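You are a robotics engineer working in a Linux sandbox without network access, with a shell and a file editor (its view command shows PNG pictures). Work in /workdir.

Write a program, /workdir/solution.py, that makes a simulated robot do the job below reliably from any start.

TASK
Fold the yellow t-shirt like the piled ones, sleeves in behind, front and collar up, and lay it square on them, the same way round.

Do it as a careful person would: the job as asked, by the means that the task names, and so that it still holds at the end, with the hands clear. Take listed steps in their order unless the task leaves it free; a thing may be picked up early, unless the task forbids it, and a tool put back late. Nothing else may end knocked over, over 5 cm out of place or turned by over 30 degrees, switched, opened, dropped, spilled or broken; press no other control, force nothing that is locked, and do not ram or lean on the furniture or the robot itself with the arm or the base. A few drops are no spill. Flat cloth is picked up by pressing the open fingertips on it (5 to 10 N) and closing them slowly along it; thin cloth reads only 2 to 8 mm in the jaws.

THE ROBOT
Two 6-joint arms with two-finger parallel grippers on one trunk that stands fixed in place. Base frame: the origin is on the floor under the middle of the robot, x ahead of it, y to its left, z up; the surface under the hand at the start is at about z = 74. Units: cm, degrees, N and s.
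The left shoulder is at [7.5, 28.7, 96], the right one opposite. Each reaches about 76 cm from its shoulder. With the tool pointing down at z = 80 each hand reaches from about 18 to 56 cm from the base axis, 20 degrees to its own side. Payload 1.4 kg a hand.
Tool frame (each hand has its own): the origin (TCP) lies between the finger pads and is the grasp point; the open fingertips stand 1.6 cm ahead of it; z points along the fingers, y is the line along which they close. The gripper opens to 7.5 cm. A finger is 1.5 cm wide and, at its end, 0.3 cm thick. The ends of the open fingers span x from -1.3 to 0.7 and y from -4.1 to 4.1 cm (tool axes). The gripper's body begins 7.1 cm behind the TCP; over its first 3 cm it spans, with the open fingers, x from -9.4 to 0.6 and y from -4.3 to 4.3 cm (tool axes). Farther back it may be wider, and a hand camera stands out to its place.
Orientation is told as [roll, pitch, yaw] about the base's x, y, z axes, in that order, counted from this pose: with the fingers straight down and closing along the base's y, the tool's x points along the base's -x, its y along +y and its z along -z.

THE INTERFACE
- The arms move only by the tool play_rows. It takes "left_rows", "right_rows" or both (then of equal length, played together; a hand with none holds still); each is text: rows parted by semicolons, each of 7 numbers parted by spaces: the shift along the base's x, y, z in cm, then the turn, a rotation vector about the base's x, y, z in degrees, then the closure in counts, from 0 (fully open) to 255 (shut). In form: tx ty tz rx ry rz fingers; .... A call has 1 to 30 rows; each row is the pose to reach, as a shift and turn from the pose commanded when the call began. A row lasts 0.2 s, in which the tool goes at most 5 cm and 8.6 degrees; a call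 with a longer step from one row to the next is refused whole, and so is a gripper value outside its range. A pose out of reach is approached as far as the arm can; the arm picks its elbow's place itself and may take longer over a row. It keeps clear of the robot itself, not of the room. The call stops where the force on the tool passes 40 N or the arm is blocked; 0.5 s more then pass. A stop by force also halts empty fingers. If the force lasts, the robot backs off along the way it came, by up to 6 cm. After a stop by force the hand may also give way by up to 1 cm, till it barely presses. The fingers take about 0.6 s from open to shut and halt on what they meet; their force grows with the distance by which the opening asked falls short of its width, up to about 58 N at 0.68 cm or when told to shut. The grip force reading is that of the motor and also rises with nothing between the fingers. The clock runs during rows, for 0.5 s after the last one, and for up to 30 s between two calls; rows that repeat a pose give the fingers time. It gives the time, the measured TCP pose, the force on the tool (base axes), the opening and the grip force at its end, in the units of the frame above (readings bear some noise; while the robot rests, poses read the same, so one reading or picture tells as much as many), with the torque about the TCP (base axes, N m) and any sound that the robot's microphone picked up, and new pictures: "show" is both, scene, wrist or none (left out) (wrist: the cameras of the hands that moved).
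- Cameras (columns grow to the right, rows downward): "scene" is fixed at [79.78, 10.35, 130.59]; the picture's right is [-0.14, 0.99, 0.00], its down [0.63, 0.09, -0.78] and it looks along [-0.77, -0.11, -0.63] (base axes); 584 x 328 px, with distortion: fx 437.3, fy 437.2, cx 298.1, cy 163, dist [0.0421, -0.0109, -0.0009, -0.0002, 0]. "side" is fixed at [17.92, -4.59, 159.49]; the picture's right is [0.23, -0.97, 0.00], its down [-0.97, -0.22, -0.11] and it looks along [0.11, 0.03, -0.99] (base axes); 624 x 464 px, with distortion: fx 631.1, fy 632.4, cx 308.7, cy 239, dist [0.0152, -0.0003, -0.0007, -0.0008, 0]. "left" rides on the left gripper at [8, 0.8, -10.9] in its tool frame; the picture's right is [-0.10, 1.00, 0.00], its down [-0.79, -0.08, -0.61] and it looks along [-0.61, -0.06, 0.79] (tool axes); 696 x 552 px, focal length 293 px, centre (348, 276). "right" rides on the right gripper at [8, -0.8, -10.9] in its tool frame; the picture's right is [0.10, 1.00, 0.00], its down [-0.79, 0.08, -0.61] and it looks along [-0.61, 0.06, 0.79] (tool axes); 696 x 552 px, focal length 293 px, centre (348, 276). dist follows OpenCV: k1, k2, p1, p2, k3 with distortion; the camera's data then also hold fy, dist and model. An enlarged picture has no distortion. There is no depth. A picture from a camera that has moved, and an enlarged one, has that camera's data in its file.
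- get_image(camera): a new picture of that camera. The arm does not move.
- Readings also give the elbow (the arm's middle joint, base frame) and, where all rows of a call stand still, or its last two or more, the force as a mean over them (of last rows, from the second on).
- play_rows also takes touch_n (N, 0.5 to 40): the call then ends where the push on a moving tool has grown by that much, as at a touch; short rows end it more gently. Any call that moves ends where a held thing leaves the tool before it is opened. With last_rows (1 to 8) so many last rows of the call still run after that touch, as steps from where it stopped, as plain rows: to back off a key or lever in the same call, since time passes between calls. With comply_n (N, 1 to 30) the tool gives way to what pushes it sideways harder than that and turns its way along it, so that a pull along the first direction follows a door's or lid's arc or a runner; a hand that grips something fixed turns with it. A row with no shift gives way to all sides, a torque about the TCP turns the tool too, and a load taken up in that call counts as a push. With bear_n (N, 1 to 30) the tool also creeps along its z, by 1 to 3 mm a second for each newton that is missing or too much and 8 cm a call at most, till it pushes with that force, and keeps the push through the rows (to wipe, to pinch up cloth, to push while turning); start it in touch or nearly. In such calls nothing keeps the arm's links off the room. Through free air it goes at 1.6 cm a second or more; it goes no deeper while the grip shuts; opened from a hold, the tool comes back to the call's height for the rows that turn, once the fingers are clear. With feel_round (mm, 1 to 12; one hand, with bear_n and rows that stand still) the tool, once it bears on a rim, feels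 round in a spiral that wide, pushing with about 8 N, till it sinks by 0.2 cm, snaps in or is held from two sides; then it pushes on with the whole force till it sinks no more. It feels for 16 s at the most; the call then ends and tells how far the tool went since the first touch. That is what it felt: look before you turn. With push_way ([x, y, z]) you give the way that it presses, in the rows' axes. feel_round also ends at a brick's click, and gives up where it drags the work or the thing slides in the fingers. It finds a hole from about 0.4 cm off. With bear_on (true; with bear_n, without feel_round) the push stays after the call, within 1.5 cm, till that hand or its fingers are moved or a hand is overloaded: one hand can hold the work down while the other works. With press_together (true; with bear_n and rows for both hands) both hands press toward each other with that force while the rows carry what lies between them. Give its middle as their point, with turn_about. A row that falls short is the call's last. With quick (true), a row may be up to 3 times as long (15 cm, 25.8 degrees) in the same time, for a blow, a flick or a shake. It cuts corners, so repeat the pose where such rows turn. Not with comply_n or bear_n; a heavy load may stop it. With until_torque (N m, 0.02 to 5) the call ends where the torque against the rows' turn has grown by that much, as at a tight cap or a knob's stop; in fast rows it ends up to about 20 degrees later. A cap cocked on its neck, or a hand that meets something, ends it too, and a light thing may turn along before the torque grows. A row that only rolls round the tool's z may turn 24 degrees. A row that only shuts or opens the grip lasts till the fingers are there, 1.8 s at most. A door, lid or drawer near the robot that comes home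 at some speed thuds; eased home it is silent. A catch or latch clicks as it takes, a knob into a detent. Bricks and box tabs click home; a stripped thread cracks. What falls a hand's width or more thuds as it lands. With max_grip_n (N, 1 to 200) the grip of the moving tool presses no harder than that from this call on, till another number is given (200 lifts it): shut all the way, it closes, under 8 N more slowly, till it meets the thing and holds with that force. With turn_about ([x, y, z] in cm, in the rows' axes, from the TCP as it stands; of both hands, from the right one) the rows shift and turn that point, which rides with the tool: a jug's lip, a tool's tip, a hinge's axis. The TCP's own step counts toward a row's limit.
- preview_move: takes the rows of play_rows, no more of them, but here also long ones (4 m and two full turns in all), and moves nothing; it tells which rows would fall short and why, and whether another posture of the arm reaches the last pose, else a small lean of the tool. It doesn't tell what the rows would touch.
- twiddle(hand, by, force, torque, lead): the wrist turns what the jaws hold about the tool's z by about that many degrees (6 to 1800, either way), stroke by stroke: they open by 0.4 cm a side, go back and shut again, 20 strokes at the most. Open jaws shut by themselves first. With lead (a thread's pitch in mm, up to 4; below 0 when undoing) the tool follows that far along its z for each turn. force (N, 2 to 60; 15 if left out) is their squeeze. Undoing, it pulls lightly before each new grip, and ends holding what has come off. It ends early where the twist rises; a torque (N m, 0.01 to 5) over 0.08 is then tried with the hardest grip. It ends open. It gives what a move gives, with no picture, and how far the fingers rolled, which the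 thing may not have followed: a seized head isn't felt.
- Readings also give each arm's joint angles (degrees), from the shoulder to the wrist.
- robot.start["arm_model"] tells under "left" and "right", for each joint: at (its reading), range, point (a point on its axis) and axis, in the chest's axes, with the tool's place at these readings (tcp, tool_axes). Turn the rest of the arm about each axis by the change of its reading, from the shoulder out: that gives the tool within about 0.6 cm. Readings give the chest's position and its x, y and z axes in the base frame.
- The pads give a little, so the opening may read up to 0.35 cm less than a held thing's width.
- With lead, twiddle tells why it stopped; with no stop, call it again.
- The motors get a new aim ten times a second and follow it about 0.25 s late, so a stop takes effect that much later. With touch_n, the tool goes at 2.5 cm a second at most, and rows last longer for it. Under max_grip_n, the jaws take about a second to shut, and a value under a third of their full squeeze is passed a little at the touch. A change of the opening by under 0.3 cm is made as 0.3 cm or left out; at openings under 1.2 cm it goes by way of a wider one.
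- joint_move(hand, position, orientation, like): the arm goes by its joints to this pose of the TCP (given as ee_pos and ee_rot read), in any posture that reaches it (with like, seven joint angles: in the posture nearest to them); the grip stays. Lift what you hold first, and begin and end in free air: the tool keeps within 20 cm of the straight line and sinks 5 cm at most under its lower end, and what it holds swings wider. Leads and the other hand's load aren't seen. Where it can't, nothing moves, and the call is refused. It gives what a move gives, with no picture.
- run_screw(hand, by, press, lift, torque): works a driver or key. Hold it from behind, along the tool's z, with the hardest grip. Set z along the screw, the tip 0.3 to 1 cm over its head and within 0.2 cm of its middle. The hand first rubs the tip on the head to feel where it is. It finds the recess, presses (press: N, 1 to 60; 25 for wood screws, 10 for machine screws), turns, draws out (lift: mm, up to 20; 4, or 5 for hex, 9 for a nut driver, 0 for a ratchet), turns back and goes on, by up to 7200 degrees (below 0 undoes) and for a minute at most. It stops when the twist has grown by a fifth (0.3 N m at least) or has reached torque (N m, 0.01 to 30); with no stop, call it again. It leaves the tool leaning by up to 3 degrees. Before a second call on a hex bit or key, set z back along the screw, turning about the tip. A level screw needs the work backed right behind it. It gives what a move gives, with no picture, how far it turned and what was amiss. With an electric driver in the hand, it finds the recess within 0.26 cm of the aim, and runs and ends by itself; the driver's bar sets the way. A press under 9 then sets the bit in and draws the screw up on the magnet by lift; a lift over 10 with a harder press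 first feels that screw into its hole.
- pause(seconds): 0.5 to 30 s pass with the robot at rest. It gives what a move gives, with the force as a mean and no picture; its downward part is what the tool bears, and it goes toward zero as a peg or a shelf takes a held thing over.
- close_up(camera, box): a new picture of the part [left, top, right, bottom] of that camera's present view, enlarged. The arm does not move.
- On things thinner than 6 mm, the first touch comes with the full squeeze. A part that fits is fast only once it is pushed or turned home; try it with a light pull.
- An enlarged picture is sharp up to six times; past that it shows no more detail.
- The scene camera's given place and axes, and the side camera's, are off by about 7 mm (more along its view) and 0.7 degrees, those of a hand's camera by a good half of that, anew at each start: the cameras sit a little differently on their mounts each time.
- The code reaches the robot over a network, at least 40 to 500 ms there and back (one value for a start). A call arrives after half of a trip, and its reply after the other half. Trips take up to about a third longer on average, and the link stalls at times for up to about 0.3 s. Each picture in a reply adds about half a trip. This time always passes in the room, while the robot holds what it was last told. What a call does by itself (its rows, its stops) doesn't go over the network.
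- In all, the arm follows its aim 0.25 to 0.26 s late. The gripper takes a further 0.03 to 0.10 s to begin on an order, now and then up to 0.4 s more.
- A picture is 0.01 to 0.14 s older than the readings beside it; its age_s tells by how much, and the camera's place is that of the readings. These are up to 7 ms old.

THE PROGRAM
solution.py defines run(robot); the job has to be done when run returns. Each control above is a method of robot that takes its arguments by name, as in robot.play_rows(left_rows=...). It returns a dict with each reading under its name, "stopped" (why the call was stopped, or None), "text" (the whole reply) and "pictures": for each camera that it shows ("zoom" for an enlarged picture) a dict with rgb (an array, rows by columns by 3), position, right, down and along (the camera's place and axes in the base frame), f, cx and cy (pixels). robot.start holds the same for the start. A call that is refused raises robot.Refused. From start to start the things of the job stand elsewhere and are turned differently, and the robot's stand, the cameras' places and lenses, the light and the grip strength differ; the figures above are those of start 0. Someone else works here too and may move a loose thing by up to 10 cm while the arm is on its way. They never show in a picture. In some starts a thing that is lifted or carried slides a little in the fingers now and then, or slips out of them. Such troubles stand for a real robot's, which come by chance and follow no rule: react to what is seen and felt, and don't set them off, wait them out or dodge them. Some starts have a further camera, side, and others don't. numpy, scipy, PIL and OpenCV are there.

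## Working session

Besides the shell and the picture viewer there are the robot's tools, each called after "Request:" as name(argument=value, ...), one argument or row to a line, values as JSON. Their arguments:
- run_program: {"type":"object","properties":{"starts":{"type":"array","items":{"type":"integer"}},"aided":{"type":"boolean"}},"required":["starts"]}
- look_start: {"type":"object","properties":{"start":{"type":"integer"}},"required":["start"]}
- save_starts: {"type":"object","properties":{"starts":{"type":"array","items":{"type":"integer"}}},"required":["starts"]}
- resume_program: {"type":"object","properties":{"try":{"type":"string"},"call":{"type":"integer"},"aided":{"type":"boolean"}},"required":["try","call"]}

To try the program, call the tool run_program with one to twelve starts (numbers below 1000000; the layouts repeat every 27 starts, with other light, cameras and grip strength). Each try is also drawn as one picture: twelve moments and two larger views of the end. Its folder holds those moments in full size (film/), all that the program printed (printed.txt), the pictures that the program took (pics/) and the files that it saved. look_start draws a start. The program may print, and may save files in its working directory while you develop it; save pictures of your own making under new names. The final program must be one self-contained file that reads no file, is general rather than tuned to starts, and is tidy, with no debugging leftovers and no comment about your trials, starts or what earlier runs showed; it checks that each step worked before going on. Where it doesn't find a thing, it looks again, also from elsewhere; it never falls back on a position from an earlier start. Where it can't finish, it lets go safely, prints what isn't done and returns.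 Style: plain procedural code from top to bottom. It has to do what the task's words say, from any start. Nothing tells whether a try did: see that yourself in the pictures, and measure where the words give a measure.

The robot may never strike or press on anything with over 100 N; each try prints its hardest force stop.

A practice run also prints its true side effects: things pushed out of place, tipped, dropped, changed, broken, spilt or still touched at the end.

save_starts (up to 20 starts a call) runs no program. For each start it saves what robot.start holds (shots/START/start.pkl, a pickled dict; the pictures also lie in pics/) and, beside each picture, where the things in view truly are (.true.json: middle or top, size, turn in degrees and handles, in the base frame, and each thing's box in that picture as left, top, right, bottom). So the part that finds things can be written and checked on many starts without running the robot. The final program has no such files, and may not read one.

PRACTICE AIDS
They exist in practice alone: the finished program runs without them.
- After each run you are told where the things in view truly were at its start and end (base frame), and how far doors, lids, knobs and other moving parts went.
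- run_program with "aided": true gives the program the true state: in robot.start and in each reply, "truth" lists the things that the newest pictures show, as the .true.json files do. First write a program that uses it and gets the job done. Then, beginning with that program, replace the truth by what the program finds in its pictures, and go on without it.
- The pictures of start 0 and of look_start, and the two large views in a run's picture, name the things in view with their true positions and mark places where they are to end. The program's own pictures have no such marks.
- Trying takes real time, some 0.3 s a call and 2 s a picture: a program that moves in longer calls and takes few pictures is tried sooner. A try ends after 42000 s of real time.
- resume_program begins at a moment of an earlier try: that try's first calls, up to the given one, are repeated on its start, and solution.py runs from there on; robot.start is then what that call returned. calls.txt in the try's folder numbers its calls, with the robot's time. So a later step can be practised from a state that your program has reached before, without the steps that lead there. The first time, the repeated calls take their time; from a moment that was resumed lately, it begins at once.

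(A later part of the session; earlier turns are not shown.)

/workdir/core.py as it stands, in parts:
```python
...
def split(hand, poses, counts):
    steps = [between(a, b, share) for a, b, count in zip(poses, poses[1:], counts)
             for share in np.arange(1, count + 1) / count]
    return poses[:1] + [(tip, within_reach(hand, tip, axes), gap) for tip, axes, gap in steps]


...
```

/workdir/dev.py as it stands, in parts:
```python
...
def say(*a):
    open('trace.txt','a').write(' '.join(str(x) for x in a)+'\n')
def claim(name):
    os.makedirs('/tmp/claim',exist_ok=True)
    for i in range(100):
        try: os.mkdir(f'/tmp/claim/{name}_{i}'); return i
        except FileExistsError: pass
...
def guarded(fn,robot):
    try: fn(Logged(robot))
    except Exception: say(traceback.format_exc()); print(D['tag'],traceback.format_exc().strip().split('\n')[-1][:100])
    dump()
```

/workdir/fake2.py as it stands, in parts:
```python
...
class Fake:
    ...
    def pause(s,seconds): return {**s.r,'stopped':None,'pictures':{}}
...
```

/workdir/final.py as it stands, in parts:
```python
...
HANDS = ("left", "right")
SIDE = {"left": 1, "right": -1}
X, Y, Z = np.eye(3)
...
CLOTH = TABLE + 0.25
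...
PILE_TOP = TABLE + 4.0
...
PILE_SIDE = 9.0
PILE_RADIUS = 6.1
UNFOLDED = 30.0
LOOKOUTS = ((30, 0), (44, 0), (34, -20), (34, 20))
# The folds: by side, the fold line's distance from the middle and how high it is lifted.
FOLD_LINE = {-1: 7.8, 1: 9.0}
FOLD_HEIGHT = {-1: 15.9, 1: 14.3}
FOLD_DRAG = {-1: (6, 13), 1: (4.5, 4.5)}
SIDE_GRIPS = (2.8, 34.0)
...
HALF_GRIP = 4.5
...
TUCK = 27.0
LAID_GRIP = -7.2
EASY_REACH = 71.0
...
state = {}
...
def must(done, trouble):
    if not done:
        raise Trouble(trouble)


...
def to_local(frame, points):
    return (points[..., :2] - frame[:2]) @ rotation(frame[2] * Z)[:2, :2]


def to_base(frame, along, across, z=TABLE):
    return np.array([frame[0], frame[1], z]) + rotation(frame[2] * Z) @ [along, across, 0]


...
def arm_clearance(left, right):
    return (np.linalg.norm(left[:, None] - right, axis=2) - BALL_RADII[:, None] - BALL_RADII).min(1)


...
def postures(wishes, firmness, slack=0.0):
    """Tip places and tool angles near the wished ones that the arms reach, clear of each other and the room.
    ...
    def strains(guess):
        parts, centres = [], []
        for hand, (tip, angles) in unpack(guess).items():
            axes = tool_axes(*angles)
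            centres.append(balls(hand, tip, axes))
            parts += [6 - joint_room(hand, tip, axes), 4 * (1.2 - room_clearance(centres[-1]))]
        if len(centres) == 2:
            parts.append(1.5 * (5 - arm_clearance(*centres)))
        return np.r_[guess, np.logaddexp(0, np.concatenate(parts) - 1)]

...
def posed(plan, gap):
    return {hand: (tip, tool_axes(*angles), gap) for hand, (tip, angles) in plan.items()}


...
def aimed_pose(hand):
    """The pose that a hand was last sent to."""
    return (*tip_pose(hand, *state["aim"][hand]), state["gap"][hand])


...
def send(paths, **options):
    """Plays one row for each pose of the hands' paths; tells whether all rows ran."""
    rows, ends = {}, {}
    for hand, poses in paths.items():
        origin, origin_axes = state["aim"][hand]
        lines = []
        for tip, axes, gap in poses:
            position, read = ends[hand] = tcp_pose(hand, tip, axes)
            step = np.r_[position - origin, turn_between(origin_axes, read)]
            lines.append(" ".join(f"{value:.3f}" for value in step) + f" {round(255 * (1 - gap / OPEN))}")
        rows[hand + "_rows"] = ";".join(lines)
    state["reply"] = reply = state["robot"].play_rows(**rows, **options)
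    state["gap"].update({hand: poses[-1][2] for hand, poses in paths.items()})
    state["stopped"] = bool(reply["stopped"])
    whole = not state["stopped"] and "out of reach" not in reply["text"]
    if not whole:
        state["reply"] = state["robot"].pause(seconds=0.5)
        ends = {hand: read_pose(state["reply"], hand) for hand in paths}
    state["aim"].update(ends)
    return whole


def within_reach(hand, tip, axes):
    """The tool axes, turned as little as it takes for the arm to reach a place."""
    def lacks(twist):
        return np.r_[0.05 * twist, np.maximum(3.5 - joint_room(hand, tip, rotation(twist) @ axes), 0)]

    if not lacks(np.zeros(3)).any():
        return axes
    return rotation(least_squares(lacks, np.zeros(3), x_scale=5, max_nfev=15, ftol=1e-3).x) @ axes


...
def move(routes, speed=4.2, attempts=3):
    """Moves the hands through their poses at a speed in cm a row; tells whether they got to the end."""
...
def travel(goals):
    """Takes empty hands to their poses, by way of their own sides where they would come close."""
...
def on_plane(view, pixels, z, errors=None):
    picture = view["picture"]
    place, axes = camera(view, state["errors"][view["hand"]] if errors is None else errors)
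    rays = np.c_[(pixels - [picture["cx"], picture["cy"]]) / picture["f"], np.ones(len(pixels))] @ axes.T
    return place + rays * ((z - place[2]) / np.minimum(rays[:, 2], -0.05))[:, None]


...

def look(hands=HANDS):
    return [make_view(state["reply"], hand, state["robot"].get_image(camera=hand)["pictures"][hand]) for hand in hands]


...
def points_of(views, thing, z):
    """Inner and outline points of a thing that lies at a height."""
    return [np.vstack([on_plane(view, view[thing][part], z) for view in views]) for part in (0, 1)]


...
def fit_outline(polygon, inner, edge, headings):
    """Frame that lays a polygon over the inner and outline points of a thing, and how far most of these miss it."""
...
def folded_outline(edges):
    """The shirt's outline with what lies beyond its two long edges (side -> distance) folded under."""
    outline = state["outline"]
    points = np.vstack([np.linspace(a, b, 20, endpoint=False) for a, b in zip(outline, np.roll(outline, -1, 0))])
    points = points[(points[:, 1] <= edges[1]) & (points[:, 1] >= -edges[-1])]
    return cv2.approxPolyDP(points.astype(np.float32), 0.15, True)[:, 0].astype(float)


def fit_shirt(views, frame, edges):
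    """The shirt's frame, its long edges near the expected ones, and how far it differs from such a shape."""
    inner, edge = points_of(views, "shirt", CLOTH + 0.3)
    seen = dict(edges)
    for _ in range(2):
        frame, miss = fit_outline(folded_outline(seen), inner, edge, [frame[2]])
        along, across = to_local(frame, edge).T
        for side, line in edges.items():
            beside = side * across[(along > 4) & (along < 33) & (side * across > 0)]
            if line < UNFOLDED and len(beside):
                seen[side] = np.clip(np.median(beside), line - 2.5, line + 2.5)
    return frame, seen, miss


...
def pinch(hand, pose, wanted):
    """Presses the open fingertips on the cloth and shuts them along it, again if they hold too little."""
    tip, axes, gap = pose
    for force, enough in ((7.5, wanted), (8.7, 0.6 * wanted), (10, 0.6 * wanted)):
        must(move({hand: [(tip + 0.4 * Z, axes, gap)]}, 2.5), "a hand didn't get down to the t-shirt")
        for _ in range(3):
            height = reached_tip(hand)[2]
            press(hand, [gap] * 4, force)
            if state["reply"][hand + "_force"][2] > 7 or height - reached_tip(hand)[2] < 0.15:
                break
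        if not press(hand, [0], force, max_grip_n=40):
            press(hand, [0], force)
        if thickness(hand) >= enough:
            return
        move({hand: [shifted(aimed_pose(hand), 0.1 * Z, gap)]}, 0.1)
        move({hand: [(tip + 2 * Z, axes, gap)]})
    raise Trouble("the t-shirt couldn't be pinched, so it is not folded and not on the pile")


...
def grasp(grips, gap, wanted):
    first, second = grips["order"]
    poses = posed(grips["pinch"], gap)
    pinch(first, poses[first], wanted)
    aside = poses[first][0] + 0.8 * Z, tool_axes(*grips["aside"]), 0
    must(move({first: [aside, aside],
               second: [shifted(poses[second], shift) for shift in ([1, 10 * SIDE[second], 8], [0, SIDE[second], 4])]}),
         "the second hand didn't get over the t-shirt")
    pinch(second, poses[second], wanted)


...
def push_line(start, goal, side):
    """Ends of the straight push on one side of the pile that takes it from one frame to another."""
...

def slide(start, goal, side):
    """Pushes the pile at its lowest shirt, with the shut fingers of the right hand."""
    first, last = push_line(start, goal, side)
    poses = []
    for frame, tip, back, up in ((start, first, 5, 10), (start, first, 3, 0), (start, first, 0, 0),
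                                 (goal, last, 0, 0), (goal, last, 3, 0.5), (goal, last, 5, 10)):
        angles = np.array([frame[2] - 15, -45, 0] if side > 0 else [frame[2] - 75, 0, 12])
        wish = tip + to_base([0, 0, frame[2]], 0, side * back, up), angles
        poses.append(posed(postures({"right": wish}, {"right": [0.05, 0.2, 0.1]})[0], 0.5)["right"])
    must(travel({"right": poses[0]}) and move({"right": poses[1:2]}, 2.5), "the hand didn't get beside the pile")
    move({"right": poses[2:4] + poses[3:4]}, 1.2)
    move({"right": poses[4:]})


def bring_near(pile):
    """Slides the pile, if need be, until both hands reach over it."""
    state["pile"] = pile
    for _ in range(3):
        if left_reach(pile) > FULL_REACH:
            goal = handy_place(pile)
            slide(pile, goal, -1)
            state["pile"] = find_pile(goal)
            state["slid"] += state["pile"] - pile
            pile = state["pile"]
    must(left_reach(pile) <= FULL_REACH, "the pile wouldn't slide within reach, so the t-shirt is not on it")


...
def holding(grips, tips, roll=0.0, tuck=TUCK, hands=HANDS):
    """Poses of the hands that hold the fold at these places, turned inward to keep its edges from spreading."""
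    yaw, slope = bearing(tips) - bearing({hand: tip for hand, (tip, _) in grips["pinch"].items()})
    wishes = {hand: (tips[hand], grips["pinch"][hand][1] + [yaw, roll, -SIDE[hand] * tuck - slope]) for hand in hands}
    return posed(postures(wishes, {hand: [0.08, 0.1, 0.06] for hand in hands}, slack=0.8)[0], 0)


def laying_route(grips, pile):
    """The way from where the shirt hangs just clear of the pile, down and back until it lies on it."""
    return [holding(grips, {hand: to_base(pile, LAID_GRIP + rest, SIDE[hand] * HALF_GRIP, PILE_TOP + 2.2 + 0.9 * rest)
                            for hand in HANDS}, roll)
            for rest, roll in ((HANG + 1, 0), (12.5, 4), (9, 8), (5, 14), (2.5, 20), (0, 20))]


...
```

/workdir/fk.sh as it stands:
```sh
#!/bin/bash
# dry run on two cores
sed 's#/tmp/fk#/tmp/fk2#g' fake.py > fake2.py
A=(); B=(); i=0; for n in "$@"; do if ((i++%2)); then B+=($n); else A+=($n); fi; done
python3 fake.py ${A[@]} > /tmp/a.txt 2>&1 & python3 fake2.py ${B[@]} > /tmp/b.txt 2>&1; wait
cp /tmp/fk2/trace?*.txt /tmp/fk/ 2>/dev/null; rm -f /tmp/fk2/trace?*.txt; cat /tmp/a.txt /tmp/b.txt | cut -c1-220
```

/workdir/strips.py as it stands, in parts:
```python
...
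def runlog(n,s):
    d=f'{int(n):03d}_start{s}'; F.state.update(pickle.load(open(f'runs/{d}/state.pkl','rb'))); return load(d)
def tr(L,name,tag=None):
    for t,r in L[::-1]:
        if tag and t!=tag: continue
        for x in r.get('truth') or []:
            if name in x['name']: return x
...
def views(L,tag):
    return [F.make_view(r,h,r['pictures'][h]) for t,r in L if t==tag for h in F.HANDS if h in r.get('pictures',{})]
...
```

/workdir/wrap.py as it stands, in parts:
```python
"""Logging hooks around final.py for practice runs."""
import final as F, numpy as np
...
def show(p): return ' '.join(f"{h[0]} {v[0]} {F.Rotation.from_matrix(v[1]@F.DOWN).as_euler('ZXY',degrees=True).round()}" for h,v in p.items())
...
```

View /workdir/v.png

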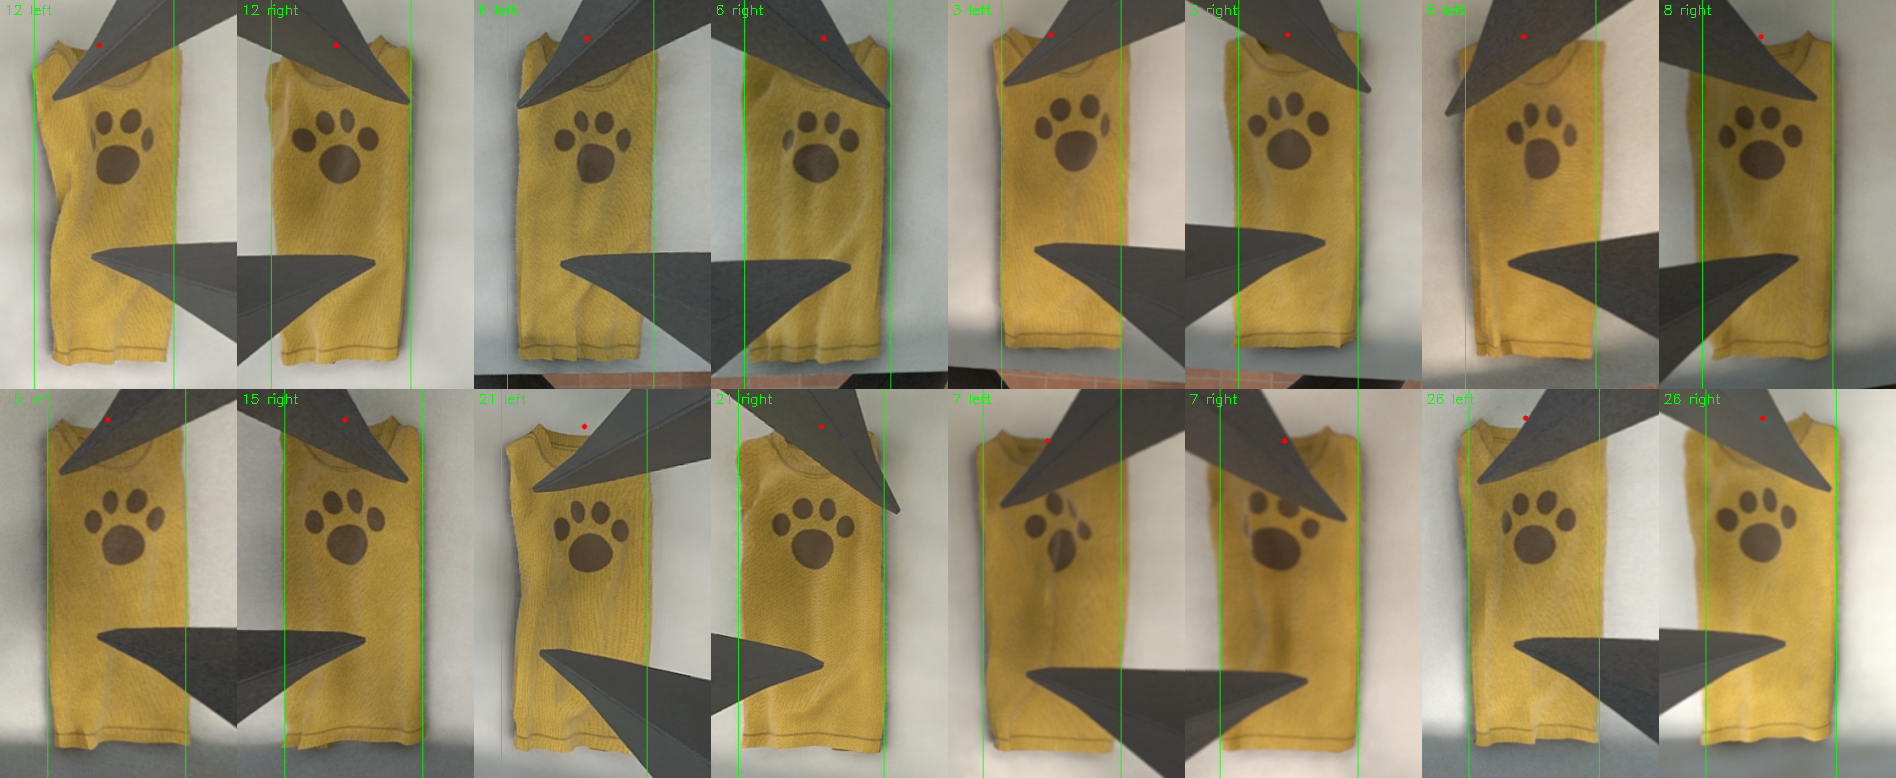

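```bash
cd /workdir && python3 - <<'E'
s=open('final.py').read()
def rep(a,b,n=1):
    global s
    assert s.count(a)==n,(a,s.count(a)); s=s.replace(a,b)
rep("1.5 * (5 - arm_clearance(*centres))","1.5 * (4.6 - arm_clearance(*centres))")
rep('''def look(hands=HANDS):
''','''def look(hands=HANDS):
    settle()
''')
rep('''def within_reach(''','''def settle(seconds=1.5):
    """Lets the arms' swing die away, which their readings don't show."""
    state["reply"] = state["robot"].pause(seconds=seconds)


def within_reach(''')
rep('''        state["reply"] = state["robot"].pause(seconds=0.5)
''','''        settle(0.5)
''')
rep('''         "the second hand didn't get over the t-shirt")
''','''         "the second hand didn't get over the t-shirt")
    settle(0.5)
''')
rep('''def fit_shirt(views, frame, edges):
    """The shirt's frame, its long edges near the expected ones, and how far it differs from such a shape."""
    inner, edge = points_of(views, "shirt", CLOTH + 0.3)
    seen = dict(edges)
    for _ in range(2):
''','''def near_half(view, part, frame):
    """Inner or outline points on the camera's side of the shirt; a raised fold looks too wide from behind."""
    points = on_plane(view, view["shirt"][part], CLOTH + 0.3)
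    return points[np.sign(to_local(frame, view["picture"]["position"])[1]) * to_local(frame, points)[:, 1] > -4]


def fit_shirt(views, frame, edges):
    """The shirt's frame, its long edges near the expected ones, and how far it differs from such a shape."""
    frame, _ = fit_outline(folded_outline(edges), *points_of(views, "shirt", CLOTH + 0.3), [frame[2]])
    inner, edge = (np.vstack([near_half(view, part, frame) for view in views]) for part in (0, 1))
    seen = dict(edges)
    for _ in range(2):
''')
rep("FOLD_LINE = {-1: 7.8, 1: 9.0}","FOLD_LINE = {-1: 7.8, 1: 9.1}")
rep("1: (4.5, 4.5)}","1: (5, 5)}")
rep("LAID_GRIP = -7.2","LAID_GRIP = -7.7\nLAID_MIDDLE = 0.5")
rep('''    return [holding(grips, {hand: to_base(pile, LAID_GRIP + rest, SIDE[hand] * HALF_GRIP, PILE_TOP + 2.2 + 0.9 * rest)
                            for hand in HANDS}, roll)''','''    return [holding(grips, {hand: to_base(pile, LAID_GRIP + rest, LAID_MIDDLE + SIDE[hand] * HALF_GRIP,
                                          PILE_TOP + 2.2 + 0.9 * rest) for hand in HANDS}, roll)''')
rep('''    for force, enough in ((7.5, wanted), (8.7, 0.6 * wanted), (10, 0.6 * wanted)):''','''    for force, enough in ((7.5, wanted), (8.7, 0.5 * wanted), (10, 0.12)):''')
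a=s.index("def slide(start, goal, side):"); b=s.index("def bring_near(pile):")
s=s[:a]+'''def slide(start, goal, side):
    """Pushes the pile at its lowest shirt, with the shut fingers of the right hand."""
    def beside(frame, tip, back=0, up=0):
        angles = np.array([frame[2] - 15, -PUSH_ROLL, 0] if side > 0 else [frame[2] - 75, 0, 12])
        wish = tip + to_base([0, 0, frame[2]], 0, side * back, up), angles
        return posed(postures({"right": wish}, {"right": [0.05, 0.2, 0.1]})[0], 0.5)["right"]

    first, last = push_line(start, goal, side)
    must(travel({"right": beside(start, first, 5, 10)}) and move({"right": [beside(start, first, 3)]}, 2.5),
         "the hand didn't get beside the pile")
    move({"right": [beside(start, first)] + 2 * [beside(goal, last)]}, 1.0)
    tip = aimed_pose("right")[0]
    move({"right": [beside(goal, tip, 3, 0.5), beside(goal, tip, 5, 10)]})


'''+s[b:]
rep("PILE_RADIUS = 6.1","PILE_RADIUS = 6.1\nPUSH_ROLL = 25.0")
open('final.py','w').write(s)
E
cat > fs.py <<'E'
import sys,re,final_v3 as O
from strips import *
np.set_printoptions(precision=1,suppress=True,linewidth=200)
for s in sys.argv[2].split(','):
    L=runlog(sys.argv[1],s); O.state.update(F.state); T=open(f'runs/{int(sys.argv[1]):03d}_start{s}/trace.txt').read()
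    M=re.findall(r'located \[(.*?)\] \[(.*?), (.*?)\]',T); out=[]
    for tag,m in (('after1',M[0]),('after2',M[-1])):
        vs=views(L,tag)[-2:]; Y=tr(L,'yellow',tag); f=np.array(m[0].split(),float); e={-1:7.8,1:30} if tag=='after1' else {-1:-float(M[0][1]),1:9}
        for G in (O,F):
            g,seen,miss=G.fit_shirt(vs,f,e); mid=F.to_base(g,19,(seen[1]-seen[-1])/2)
            out.append(f"neck{F.to_local(g,np.array(Y['neck']))} e[{-seen[-1]:.1f} {seen[1]:.1f}] m{miss:.1f} h{g[2]:.1f}"+(f" mid{mid[:2]}" if tag=='after2' else ''))
    print(s,' | '.join(out))
E
python3 fs.py 16 15,21,25,26,14,11,7,8,3,6,12
```

```text
15 neck[38.7  0.2] e[-6.2 30.0] m0.7 h1.7 | neck[38.7  0.2] e[-6.1 30.0] m0.3 h1.5 | neck[39.5  1.4] e[-7.4 8.7] m1.4 h1.0 mid[38.2 -8.3] | neck[39.2  1.5] e[-7.0 8.7] m0.8 h1.0 mid[38.5 -8.2]
21 neck[38.4 -0. ] e[-7.1 30.0] m0.6 h11.5 | neck[38.3 -0.1] e[-6.4 30.0] m0.4 h11.5 | neck[38.6  0.7] e[-6.5 10.5] m1.2 h12.4 mid[41.8 -2.9] | neck[38.6  0.2] e[-6.4 9.0] m0.7 h13.3 mid[41.8 -3.4]
25 neck[37.3  0.2] e[-6.6 30.0] m0.5 h-1.8 | neck[37.3  0.1] e[-6.6 30.0] m0.3 h-2.1 | neck[37.6  3. ] e[-6.9 8.3] m1.2 h-4.6 mid[42.2  0.2] | neck[37.5  3.2] e[-6.7 8.2] m0.9 h-4.8 mid[42.4  0.2]
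26 neck[38.7  0.3] e[-6.7 30.0] m0.6 h4.2 | neck[38.7  0.1] e[-6.6 30.0] m0.4 h4.3 | neck[39.5  1.7] e[-6.9 8.5] m1.7 h2.4 mid[38.2 -3.3] | neck[39.3  2. ] e[-6.6 8.2] m0.7 h2.0 mid[38.4 -3.4]
14 neck[38.5  0.8] e[-7.0 30.0] m0.5 h11.6 | neck[38.4  0.7] e[-6.9 30.0] m0.4 h11.5 | neck[38.1  2.1] e[-6.7 10.5] m1.3 h12.6 mid[41.2  1.6] | neck[38.2  1.7] e[-6.7 8.9] m1.0 h13.2 mid[41.2  1. ]
11 neck[38.   0.8] e[-6.5 30.0] m0.6 h8.6 | neck[37.9  0.7] e[-6.3 30.0] m0.4 h8.6 | neck[37.2  1.7] e[-6.4 8.6] m1.6 h7.3 mid[41.3 -3.3] | neck[37.1  1.7] e[-6.3 7.9] m0.7 h7.5 mid[41.3 -3.6]
7 neck[37.2  0.4] e[-6.5 30.0] m0.6 h5.2 | neck[37.2  0.3] e[-6.4 30.0] m0.3 h5.1 | neck[36.8  1.8] e[-6.7 9.6] m1.3 h2.2 mid[48. -1.] | neck[36.9  1.6] e[-6.9 8.8] m0.9 h1.8 mid[47.9 -1.1]
8 neck[39.   1.1] e[-6.6 30.0] m0.6 h-4.4 | neck[38.9  0.9] e[-6.7 30.0] m0.4 h-4.5 | neck[38.5  1.9] e[-6.6 8.9] m1.5 h-8.0 mid[39.3 -4.8] | neck[38.4  2. ] e[-6.4 7.9] m0.7 h-8.3 mid[39.3 -5.2]
3 neck[38.   0.9] e[-6.7 30.0] m0.6 h5.3 | neck[37.9  0.7] e[-6.6 30.0] m0.4 h5.4 | neck[38.8  1.9] e[-6.5 7.6] m1.5 h3.6 mid[36.8 -3.7] | neck[38.8  2. ] e[-6.3 7.6] m0.4 h3.7 mid[36.8 -3.7]
6 neck[38.6  0.4] e[-6.3 30.0] m0.6 h-0.4 | neck[38.5  0.2] e[-6.2 30.0] m0.2 h-0.4 | neck[38.4  0.1] e[-7.9 9.3] m1.2 h-0.9 mid[36.3 -1.2] | neck[38.6  0.7] e[-6.5 8.1] m0.6 h-2.0 mid[36.1 -1.3]
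12 neck[38.3  0.4] e[-6.3 30.0] m0.6 h1.4 | neck[38.2  0.2] e[-6.0 30.0] m0.5 h1.6 | neck[37.7  2.1] e[-6.6 9.9] m1.2 h-1.3 mid[44.5 -0.4] | neck[37.7  1.9] e[-6.2 8.4] m1.0 h-1.0 mid[44.5 -0.9]
```

```bash
cd /workdir && sed -i 's/FOLD_LINE = {-1: 7.8, 1: 9.1}/FOLD_LINE = {-1: 7.8, 1: 9.3}/; s/1: (5, 5)}/1: (4.7, 4.7)}/' final.py && cat > solution.py <<'E'
import sys; sys.path.insert(0,'/workdir')
from wrap import *
def main(robot):
    k=claim('k'); F.PUSH_ROLL=(20,30)[k%2]; say('variant',k,F.PUSH_ROLL); print(F.PUSH_ROLL,end=' ')
    F.run(robot)
def run(robot): guarded(main,robot)
E
time ./fk.sh $(seq 0 26)
```

```text
20 0 room 3 time 100 {}
20 2 room 3 time 100 {}
20 4 room 3 time 129 {}
20 6 room 3 time 128 {}
20 8 room 3 time 129 {}
20 10 room 3 time 131 {}
20 12 room 3 time 129 {}
20 14 room 3 time 132 {}
20 16 room 3 time 99 {}
20 18 room 3 time 99 {}
20 20 room 3 time 101 {}
20 22 room 3 time 100 {}
20 24 room 3 time 128 {}
20 26 room 3 time 129 {'open2:arm': 3.5}
30 1 room 3 time 100 {}
30 3 room 3 time 128 {}
30 5 room 3 time 102 {}
30 7 room 3 time 130 {}
30 9 room 3 time 128 {}
30 11 room 3 time 130 {}
30 13 room 3 time 100 {}
30 15 room 3 time 131 {}
30 17 room 3 time 129 {}
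30 19 room 3 time 100 {}
30 21 room 3 time 135 {}
30 23 room 3 time 100 {}
30 25 room 3 time 132 {}
real	1m18.324s
user	2m31.767s
sys	0m0.880s
```

Request:
run_program(
  starts=[10,12,25,3,8,22,13,16,2,5,20,19],
  aided=true,
)

```text
start 10: the program ran to its end; ended at 77 s after 46 calls; force stops 2, the hardest at 40 N; side effects: none; picture: runs/018_start10/film.png
truly, at the start (base frame, cm): yellow t-shirt middle [53.3, 0.3, 74.2], its own corners (two of the hem, then the upper outer ends) [[32.7, 15.2, 74.2], [32.9, -14.9, 74.2], [63.5, -22.6, 74.3], [63.2, 23.4, 74.3]], the middle of its top edge [71.3, 0.4, 74.2], 100% lying open; folded blue t-shirt middle [36.1, -40.7, 77.0], turned -90.0 degrees; folded red t-shirt middle [36.6, -40.2, 75.0], turned -93.0 degrees
truly, at the end (base frame, cm): yellow t-shirt middle [54.0, -1.4, 74.6], its own corners (two of the hem, then the upper outer ends) [[32.6, 8.2, 74.2], [34.8, -5.8, 74.1], [63.9, -0.6, 74.1], [63.0, 18.4, 74.3]], the middle of its top edge [71.0, -4.3, 74.2], 72% lying open; folded blue t-shirt middle [36.1, -40.7, 77.0], turned -90.0 degrees; folded red t-shirt middle [36.6, -40.2, 75.0], turned -93.0 degrees; washing basket middle [56.8, 44.8, 77.5], turned -90.0 degrees
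20 Not done: a hand didn't get down to the t-shirt.

start 12: the program ran to its end; ended at 244 s after 124 calls; force stops 1, the hardest at 44 N; side effects: none; picture: runs/018_start12/film.png
truly, at the start (base frame, cm): yellow t-shirt middle [45.2, 1.9, 74.2], its own corners (two of the hem, then the upper outer ends) [[24.9, 17.3, 74.2], [24.5, -12.8, 74.2], [54.9, -21.3, 74.3], [55.6, 24.7, 74.3]], the middle of its top edge [63.2, 1.6, 74.2], 100% lying open; folded blue t-shirt middle [43.2, -41.2, 77.0], turned -60.0 degrees; folded red t-shirt middle [43.2, -40.6, 75.0], turned -62.0 degrees
truly, at the end (base frame, cm): yellow t-shirt middle [42.4, -41.3, 79.5], its own corners (two of the hem, then the upper outer ends) [[46.8, -33.0, 78.6], [49.8, -39.5, 78.5], [47.8, -37.8, 78.2], [48.6, -38.1, 79.8]], the middle of its top edge [50.8, -36.6, 78.2], 29% lying open; folded blue t-shirt middle [43.1, -41.4, 77.0], turned -56.0 degrees; folded red t-shirt middle [43.4, -41.3, 75.0], turned -58.0 degrees; washing basket middle [56.8, 44.8, 77.5], turned -90.0 degrees
30 The folded t-shirt measures 20.3 by 19.8 cm; its edges are up to 1.6 cm off the pile's.

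start 25: the program ran to its end; ended at 207 s after 113 calls; force stops 0; side effects: none; picture: runs/018_start25/film.png
truly, at the start (base frame, cm): yellow t-shirt middle [42.8, 1.7, 74.2], its own corners (two of the hem, then the upper outer ends) [[22.8, 17.4, 74.2], [21.8, -12.7, 74.2], [52.1, -21.6, 74.3], [53.6, 24.4, 74.3]], the middle of its top edge [60.8, 1.1, 74.2], 100% lying open; folded blue t-shirt middle [44.1, -41.9, 77.0], turned -95.0 degrees; folded red t-shirt middle [44.6, -41.4, 75.0], turned -98.0 degrees
truly, at the end (base frame, cm): yellow t-shirt middle [43.1, -40.6, 79.5], its own corners (two of the hem, then the upper outer ends) [[49.1, -39.6, 78.3], [49.3, -42.1, 78.8], [49.0, -40.8, 79.1], [49.9, -43.2, 79.3]], the middle of its top edge [53.0, -43.8, 78.2], 30% lying open; folded blue t-shirt middle [43.8, -41.9, 77.0], turned -102.0 degrees; folded red t-shirt middle [44.4, -41.4, 75.0], turned -102.0 degrees; washing basket middle [51.8, 44.8, 77.5], turned -90.0 degrees
30 The folded t-shirt measures 20.1 by 19.5 cm; its edges are up to 1.8 cm off the pile's.

start 3: the program ran to its end; ended at 239 s after 113 calls; force stops 0; side effects: none; picture: runs/018_start3/film.png
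truly, at the start (base frame, cm): yellow t-shirt middle [38.9, 0.1, 74.2], its own corners (two of the hem, then the upper outer ends) [[17.7, 14.1, 74.2], [19.2, -15.9, 74.2], [50.1, -22.3, 74.3], [47.8, 23.6, 74.3]], the middle of its top edge [56.9, 1.0, 74.2], 100% lying open; folded blue t-shirt middle [38.0, -43.0, 77.0], turned -62.0 degrees; folded red t-shirt middle [38.1, -42.2, 75.0], turned -65.0 degrees
truly, at the end (base frame, cm): yellow t-shirt middle [36.5, -41.6, 79.4], its own corners (two of the hem, then the upper outer ends) [[40.6, -35.8, 78.8], [42.9, -45.5, 78.3], [41.9, -38.9, 79.3], [43.2, -41.0, 79.6]], the middle of its top edge [46.5, -37.8, 77.7], 30% lying open; folded blue t-shirt middle [36.5, -40.7, 77.0], turned -66.0 degrees; folded red t-shirt middle [36.8, -39.7, 75.0], turned -68.0 degrees; washing basket middle [51.8, 39.8, 77.5], turned -90.0 degrees
20 The folded t-shirt measures 20.0 by 20.4 cm; its edges are up to 3.1 cm off the pile's.
Not done: the t-shirt doesn't lie square on the pile.

start 8: the program ran to its end; ended at 246 s after 124 calls; force stops 1, the hardest at 42 N; side effects: none; picture: runs/018_start8/film.png
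truly, at the start (base frame, cm): yellow t-shirt middle [41.8, -1.7, 74.2], its own corners (two of the hem, then the upper outer ends) [[23.0, 15.4, 74.2], [19.8, -14.6, 74.2], [49.4, -25.7, 74.3], [54.2, 20.1, 74.3]], the middle of its top edge [59.7, -3.6, 74.2], 100% lying open; folded blue t-shirt middle [38.2, -43.9, 77.0], turned -56.0 degrees; folded red t-shirt middle [38.2, -43.5, 75.0], turned -59.0 degrees; washing basket middle [51.8, 39.8, 77.5], turned -90.0 degrees
truly, at the end (base frame, cm): yellow t-shirt middle [37.4, -45.6, 79.4], its own corners (two of the hem, then the upper outer ends) [[39.3, -33.8, 78.8], [46.1, -46.6, 78.4], [42.1, -41.2, 78.6], [41.5, -46.6, 79.4]], the middle of its top edge [45.9, -39.3, 78.1], 30% lying open; folded blue t-shirt middle [37.5, -45.0, 77.0], turned -53.0 degrees; folded red t-shirt middle [37.6, -44.8, 75.0], turned -54.0 degrees; washing basket middle [51.8, 39.8, 77.5], turned -90.0 degrees
20 The folded t-shirt measures 19.9 by 20.7 cm; its edges are up to 2.7 cm off the pile's.
Not done: the t-shirt doesn't lie square on the pile.

start 22: the program ran to its end; ended at 172 s after 93 calls; force stops 0; side effects: none; picture: runs/018_start22/film.png
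truly, at the start (base frame, cm): yellow t-shirt middle [48.1, 5.1, 74.2], its own corners (two of the hem, then the upper outer ends) [[25.7, 17.2, 74.2], [29.8, -12.7, 74.2], [61.2, -16.3, 74.3], [54.9, 29.2, 74.3]], the middle of its top edge [65.9, 7.5, 74.2], 100% lying open; folded blue t-shirt middle [36.9, -35.7, 77.0], turned -75.0 degrees; folded red t-shirt middle [37.3, -34.7, 75.0], turned -78.0 degrees
truly, at the end (base frame, cm): yellow t-shirt middle [35.9, -35.2, 79.7], its own corners (two of the hem, then the upper outer ends) [[43.1, -30.2, 78.6], [41.9, -37.4, 78.6], [39.2, -34.2, 78.8], [42.8, -35.7, 79.5]], the middle of its top edge [45.8, -34.6, 78.2], 26% lying open; folded blue t-shirt middle [36.9, -35.7, 77.0], turned -75.0 degrees; folded red t-shirt middle [37.3, -34.7, 75.0], turned -78.0 degrees; washing basket middle [56.8, 44.8, 77.5], turned -90.0 degrees
20 The folded t-shirt measures 20.2 by 18.2 cm; its edges are up to 1.2 cm off the pile's.

start 13: the program ran to its end; ended at 234 s after 140 calls; force stops 0; side effects: none; picture: runs/018_start13/film.png
truly, at the start (base frame, cm): yellow t-shirt middle [41.1, 5.0, 74.2], its own corners (two of the hem, then the upper outer ends) [[20.5, 20.0, 74.2], [20.7, -10.1, 74.2], [51.3, -17.9, 74.3], [51.0, 28.1, 74.3]], the middle of its top edge [59.1, 5.1, 74.2], 100% lying open; folded blue t-shirt middle [25.2, -32.8, 77.0], turned -84.0 degrees; folded red t-shirt middle [25.8, -32.0, 75.0], turned -87.0 degrees; washing basket middle [46.8, 49.8, 77.5], turned -90.0 degrees
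truly, at the end (base frame, cm): yellow t-shirt middle [41.9, 0.6, 74.8], its own corners (two of the hem, then the upper outer ends) [[21.7, 2.9, 74.2], [22.0, -1.8, 74.1], [52.4, 6.8, 74.1], [53.1, -3.6, 75.4]], the middle of its top edge [59.3, 0.9, 74.2], 49% lying open; washing basket middle [46.8, 49.8, 77.5], turned -90.0 degrees
20 Not done: the pile wasn't found, so the t-shirt is not on it.

start 16: the program ran to its end; ended at 184 s after 92 calls; force stops 0; side effects: none; picture: runs/018_start16/film.png
truly, at the start (base frame, cm): yellow t-shirt middle [40.1, 10.1, 74.2], its own corners (two of the hem, then the upper outer ends) [[18.9, 24.2, 74.2], [20.3, -5.8, 74.2], [51.2, -12.4, 74.3], [49.1, 33.6, 74.3]], the middle of its top edge [58.1, 10.9, 74.2], 100% lying open; folded blue t-shirt middle [27.8, -30.3, 77.0], turned -69.0 degrees; folded red t-shirt middle [28.0, -29.2, 75.0], turned -71.0 degrees; washing basket middle [46.8, 49.8, 77.5], turned -90.0 degrees
truly, at the end (base frame, cm): yellow t-shirt middle [28.1, -29.5, 79.8], its own corners (two of the hem, then the upper outer ends) [[32.1, -23.9, 78.9], [32.9, -34.0, 78.7], [31.8, -28.1, 78.2], [35.1, -31.1, 78.8]], the middle of its top edge [37.8, -26.4, 75.7], 28% lying open; folded blue t-shirt middle [27.8, -30.3, 77.0], turned -69.0 degrees; folded red t-shirt middle [28.0, -29.2, 75.0], turned -71.0 degrees
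30 Not done: the t-shirt wasn't laid down on the pile.

start 2: the program ran to its end; ended at 185 s after 92 calls; force stops 0; side effects: none; picture: runs/018_start2/film.png
truly, at the start (base frame, cm): yellow t-shirt middle [41.5, 1.6, 74.2], its own corners (two of the hem, then the upper outer ends) [[20.3, 15.7, 74.2], [21.7, -14.4, 74.2], [52.6, -20.9, 74.3], [50.5, 25.1, 74.3]], the middle of its top edge [59.5, 2.5, 74.2], 100% lying open; folded blue t-shirt middle [30.3, -39.5, 77.0], turned -64.0 degrees; folded red t-shirt middle [30.5, -38.5, 75.0], turned -67.0 degrees; washing basket middle [46.8, 44.8, 77.5], turned -90.0 degrees
truly, at the end (base frame, cm): yellow t-shirt middle [29.6, -39.9, 79.8], its own corners (two of the hem, then the upper outer ends) [[35.2, -35.7, 78.4], [36.5, -43.1, 79.2], [33.5, -37.5, 78.7], [35.6, -39.7, 79.0]], the middle of its top edge [39.0, -36.3, 78.2], 28% lying open; folded blue t-shirt middle [30.3, -39.5, 77.0], turned -64.0 degrees; folded red t-shirt middle [30.5, -38.5, 75.0], turned -67.0 degrees; washing basket middle [46.8, 44.8, 77.5], turned -90.0 degrees
30 The folded t-shirt measures 20.3 by 19.1 cm; its edges are up to 2.0 cm off the pile's.

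start 5: the program ran to its end; ended at 166 s after 94 calls; force stops 0; side effects: none; picture: runs/018_start5/film.png
truly, at the start (base frame, cm): yellow t-shirt middle [41.1, 13.8, 74.2], its own corners (two of the hem, then the upper outer ends) [[22.4, 31.0, 74.2], [19.0, 1.1, 74.2], [48.5, -10.2, 74.3], [53.7, 35.5, 74.3]], the middle of its top edge [59.0, 11.7, 74.2], 100% lying open; folded blue t-shirt middle [38.4, -31.8, 77.0], turned -86.0 degrees; folded red t-shirt middle [38.9, -31.2, 75.0], turned -89.0 degrees
truly, at the end (base frame, cm): yellow t-shirt middle [37.2, -31.9, 79.8], its own corners (two of the hem, then the upper outer ends) [[42.2, -29.7, 79.2], [41.2, -33.2, 78.3], [41.4, -34.0, 78.4], [43.6, -33.5, 78.7]], the middle of its top edge [47.4, -33.3, 78.8], 28% lying open; folded blue t-shirt middle [38.3, -31.8, 77.0], turned -86.0 degrees; folded red t-shirt middle [38.9, -31.2, 75.0], turned -89.0 degrees; washing basket middle [46.8, 54.8, 77.5], turned -90.0 degrees
30 The folded t-shirt measures 20.4 by 18.5 cm; its edges are up to 1.4 cm off the pile's.

start 20: the program ran to its end; ended at 182 s after 94 calls; force stops 0; side effects: none; picture: runs/018_start20/film.png
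truly, at the start (base frame, cm): yellow t-shirt middle [42.3, 14.3, 74.2], its own corners (two of the hem, then the upper outer ends) [[20.1, 26.8, 74.2], [23.7, -3.1, 74.2], [55.0, -7.4, 74.3], [49.6, 38.3, 74.3]], the middle of its top edge [60.2, 16.4, 74.2], 100% lying open; folded blue t-shirt middle [33.5, -26.7, 77.0], turned -121.0 degrees; folded red t-shirt middle [33.6, -26.2, 75.0], turned -124.0 degrees; washing basket middle [51.8, 54.8, 77.5], turned -90.0 degrees
truly, at the end (base frame, cm): yellow t-shirt middle [32.8, -25.7, 79.9], its own corners (two of the hem, then the upper outer ends) [[40.2, -28.0, 78.5], [35.5, -25.5, 78.4], [33.5, -29.0, 78.2], [35.3, -31.7, 80.1]], the middle of its top edge [41.6, -32.2, 78.1], 26% lying open; folded blue t-shirt middle [33.3, -26.6, 77.0], turned -123.0 degrees; folded red t-shirt middle [33.5, -26.2, 75.0], turned -125.0 degrees
30 The folded t-shirt measures 19.8 by 17.6 cm; its edges are up to 1.1 cm off the pile's.

start 19: the program ran to its end; ended at 184 s after 93 calls; force stops 0; side effects: none; picture: runs/018_start19/film.png
truly, at the start (base frame, cm): yellow t-shirt middle [41.2, 10.0, 74.2], its own corners (two of the hem, then the upper outer ends) [[18.0, 20.5, 74.2], [24.2, -8.9, 74.2], [55.8, -10.4, 74.3], [46.3, 34.6, 74.3]], the middle of its top edge [58.8, 13.7, 74.2], 100% lying open; folded blue t-shirt middle [32.9, -33.1, 77.0], turned -52.0 degrees; washing basket middle [46.8, 49.8, 77.5], turned -90.0 degrees; folded red t-shirt middle [32.8, -32.9, 75.0], turned -55.0 degrees
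truly, at the end (base frame, cm): yellow t-shirt middle [32.8, -34.5, 79.7], its own corners (two of the hem, then the upper outer ends) [[37.3, -26.7, 78.5], [42.1, -33.3, 78.5], [37.6, -33.9, 79.8], [38.1, -32.4, 80.1]], the middle of its top edge [41.1, -30.4, 78.2], 27% lying open; folded blue t-shirt middle [32.9, -33.1, 77.0], turned -52.0 degrees; folded red t-shirt middle [32.8, -32.9, 75.0], turned -55.0 degrees; washing basket middle [46.8, 49.8, 77.5], turned -90.0 degrees
20 The folded t-shirt measures 19.9 by 18.7 cm; its edges are up to 2.0 cm off the pile's.
```

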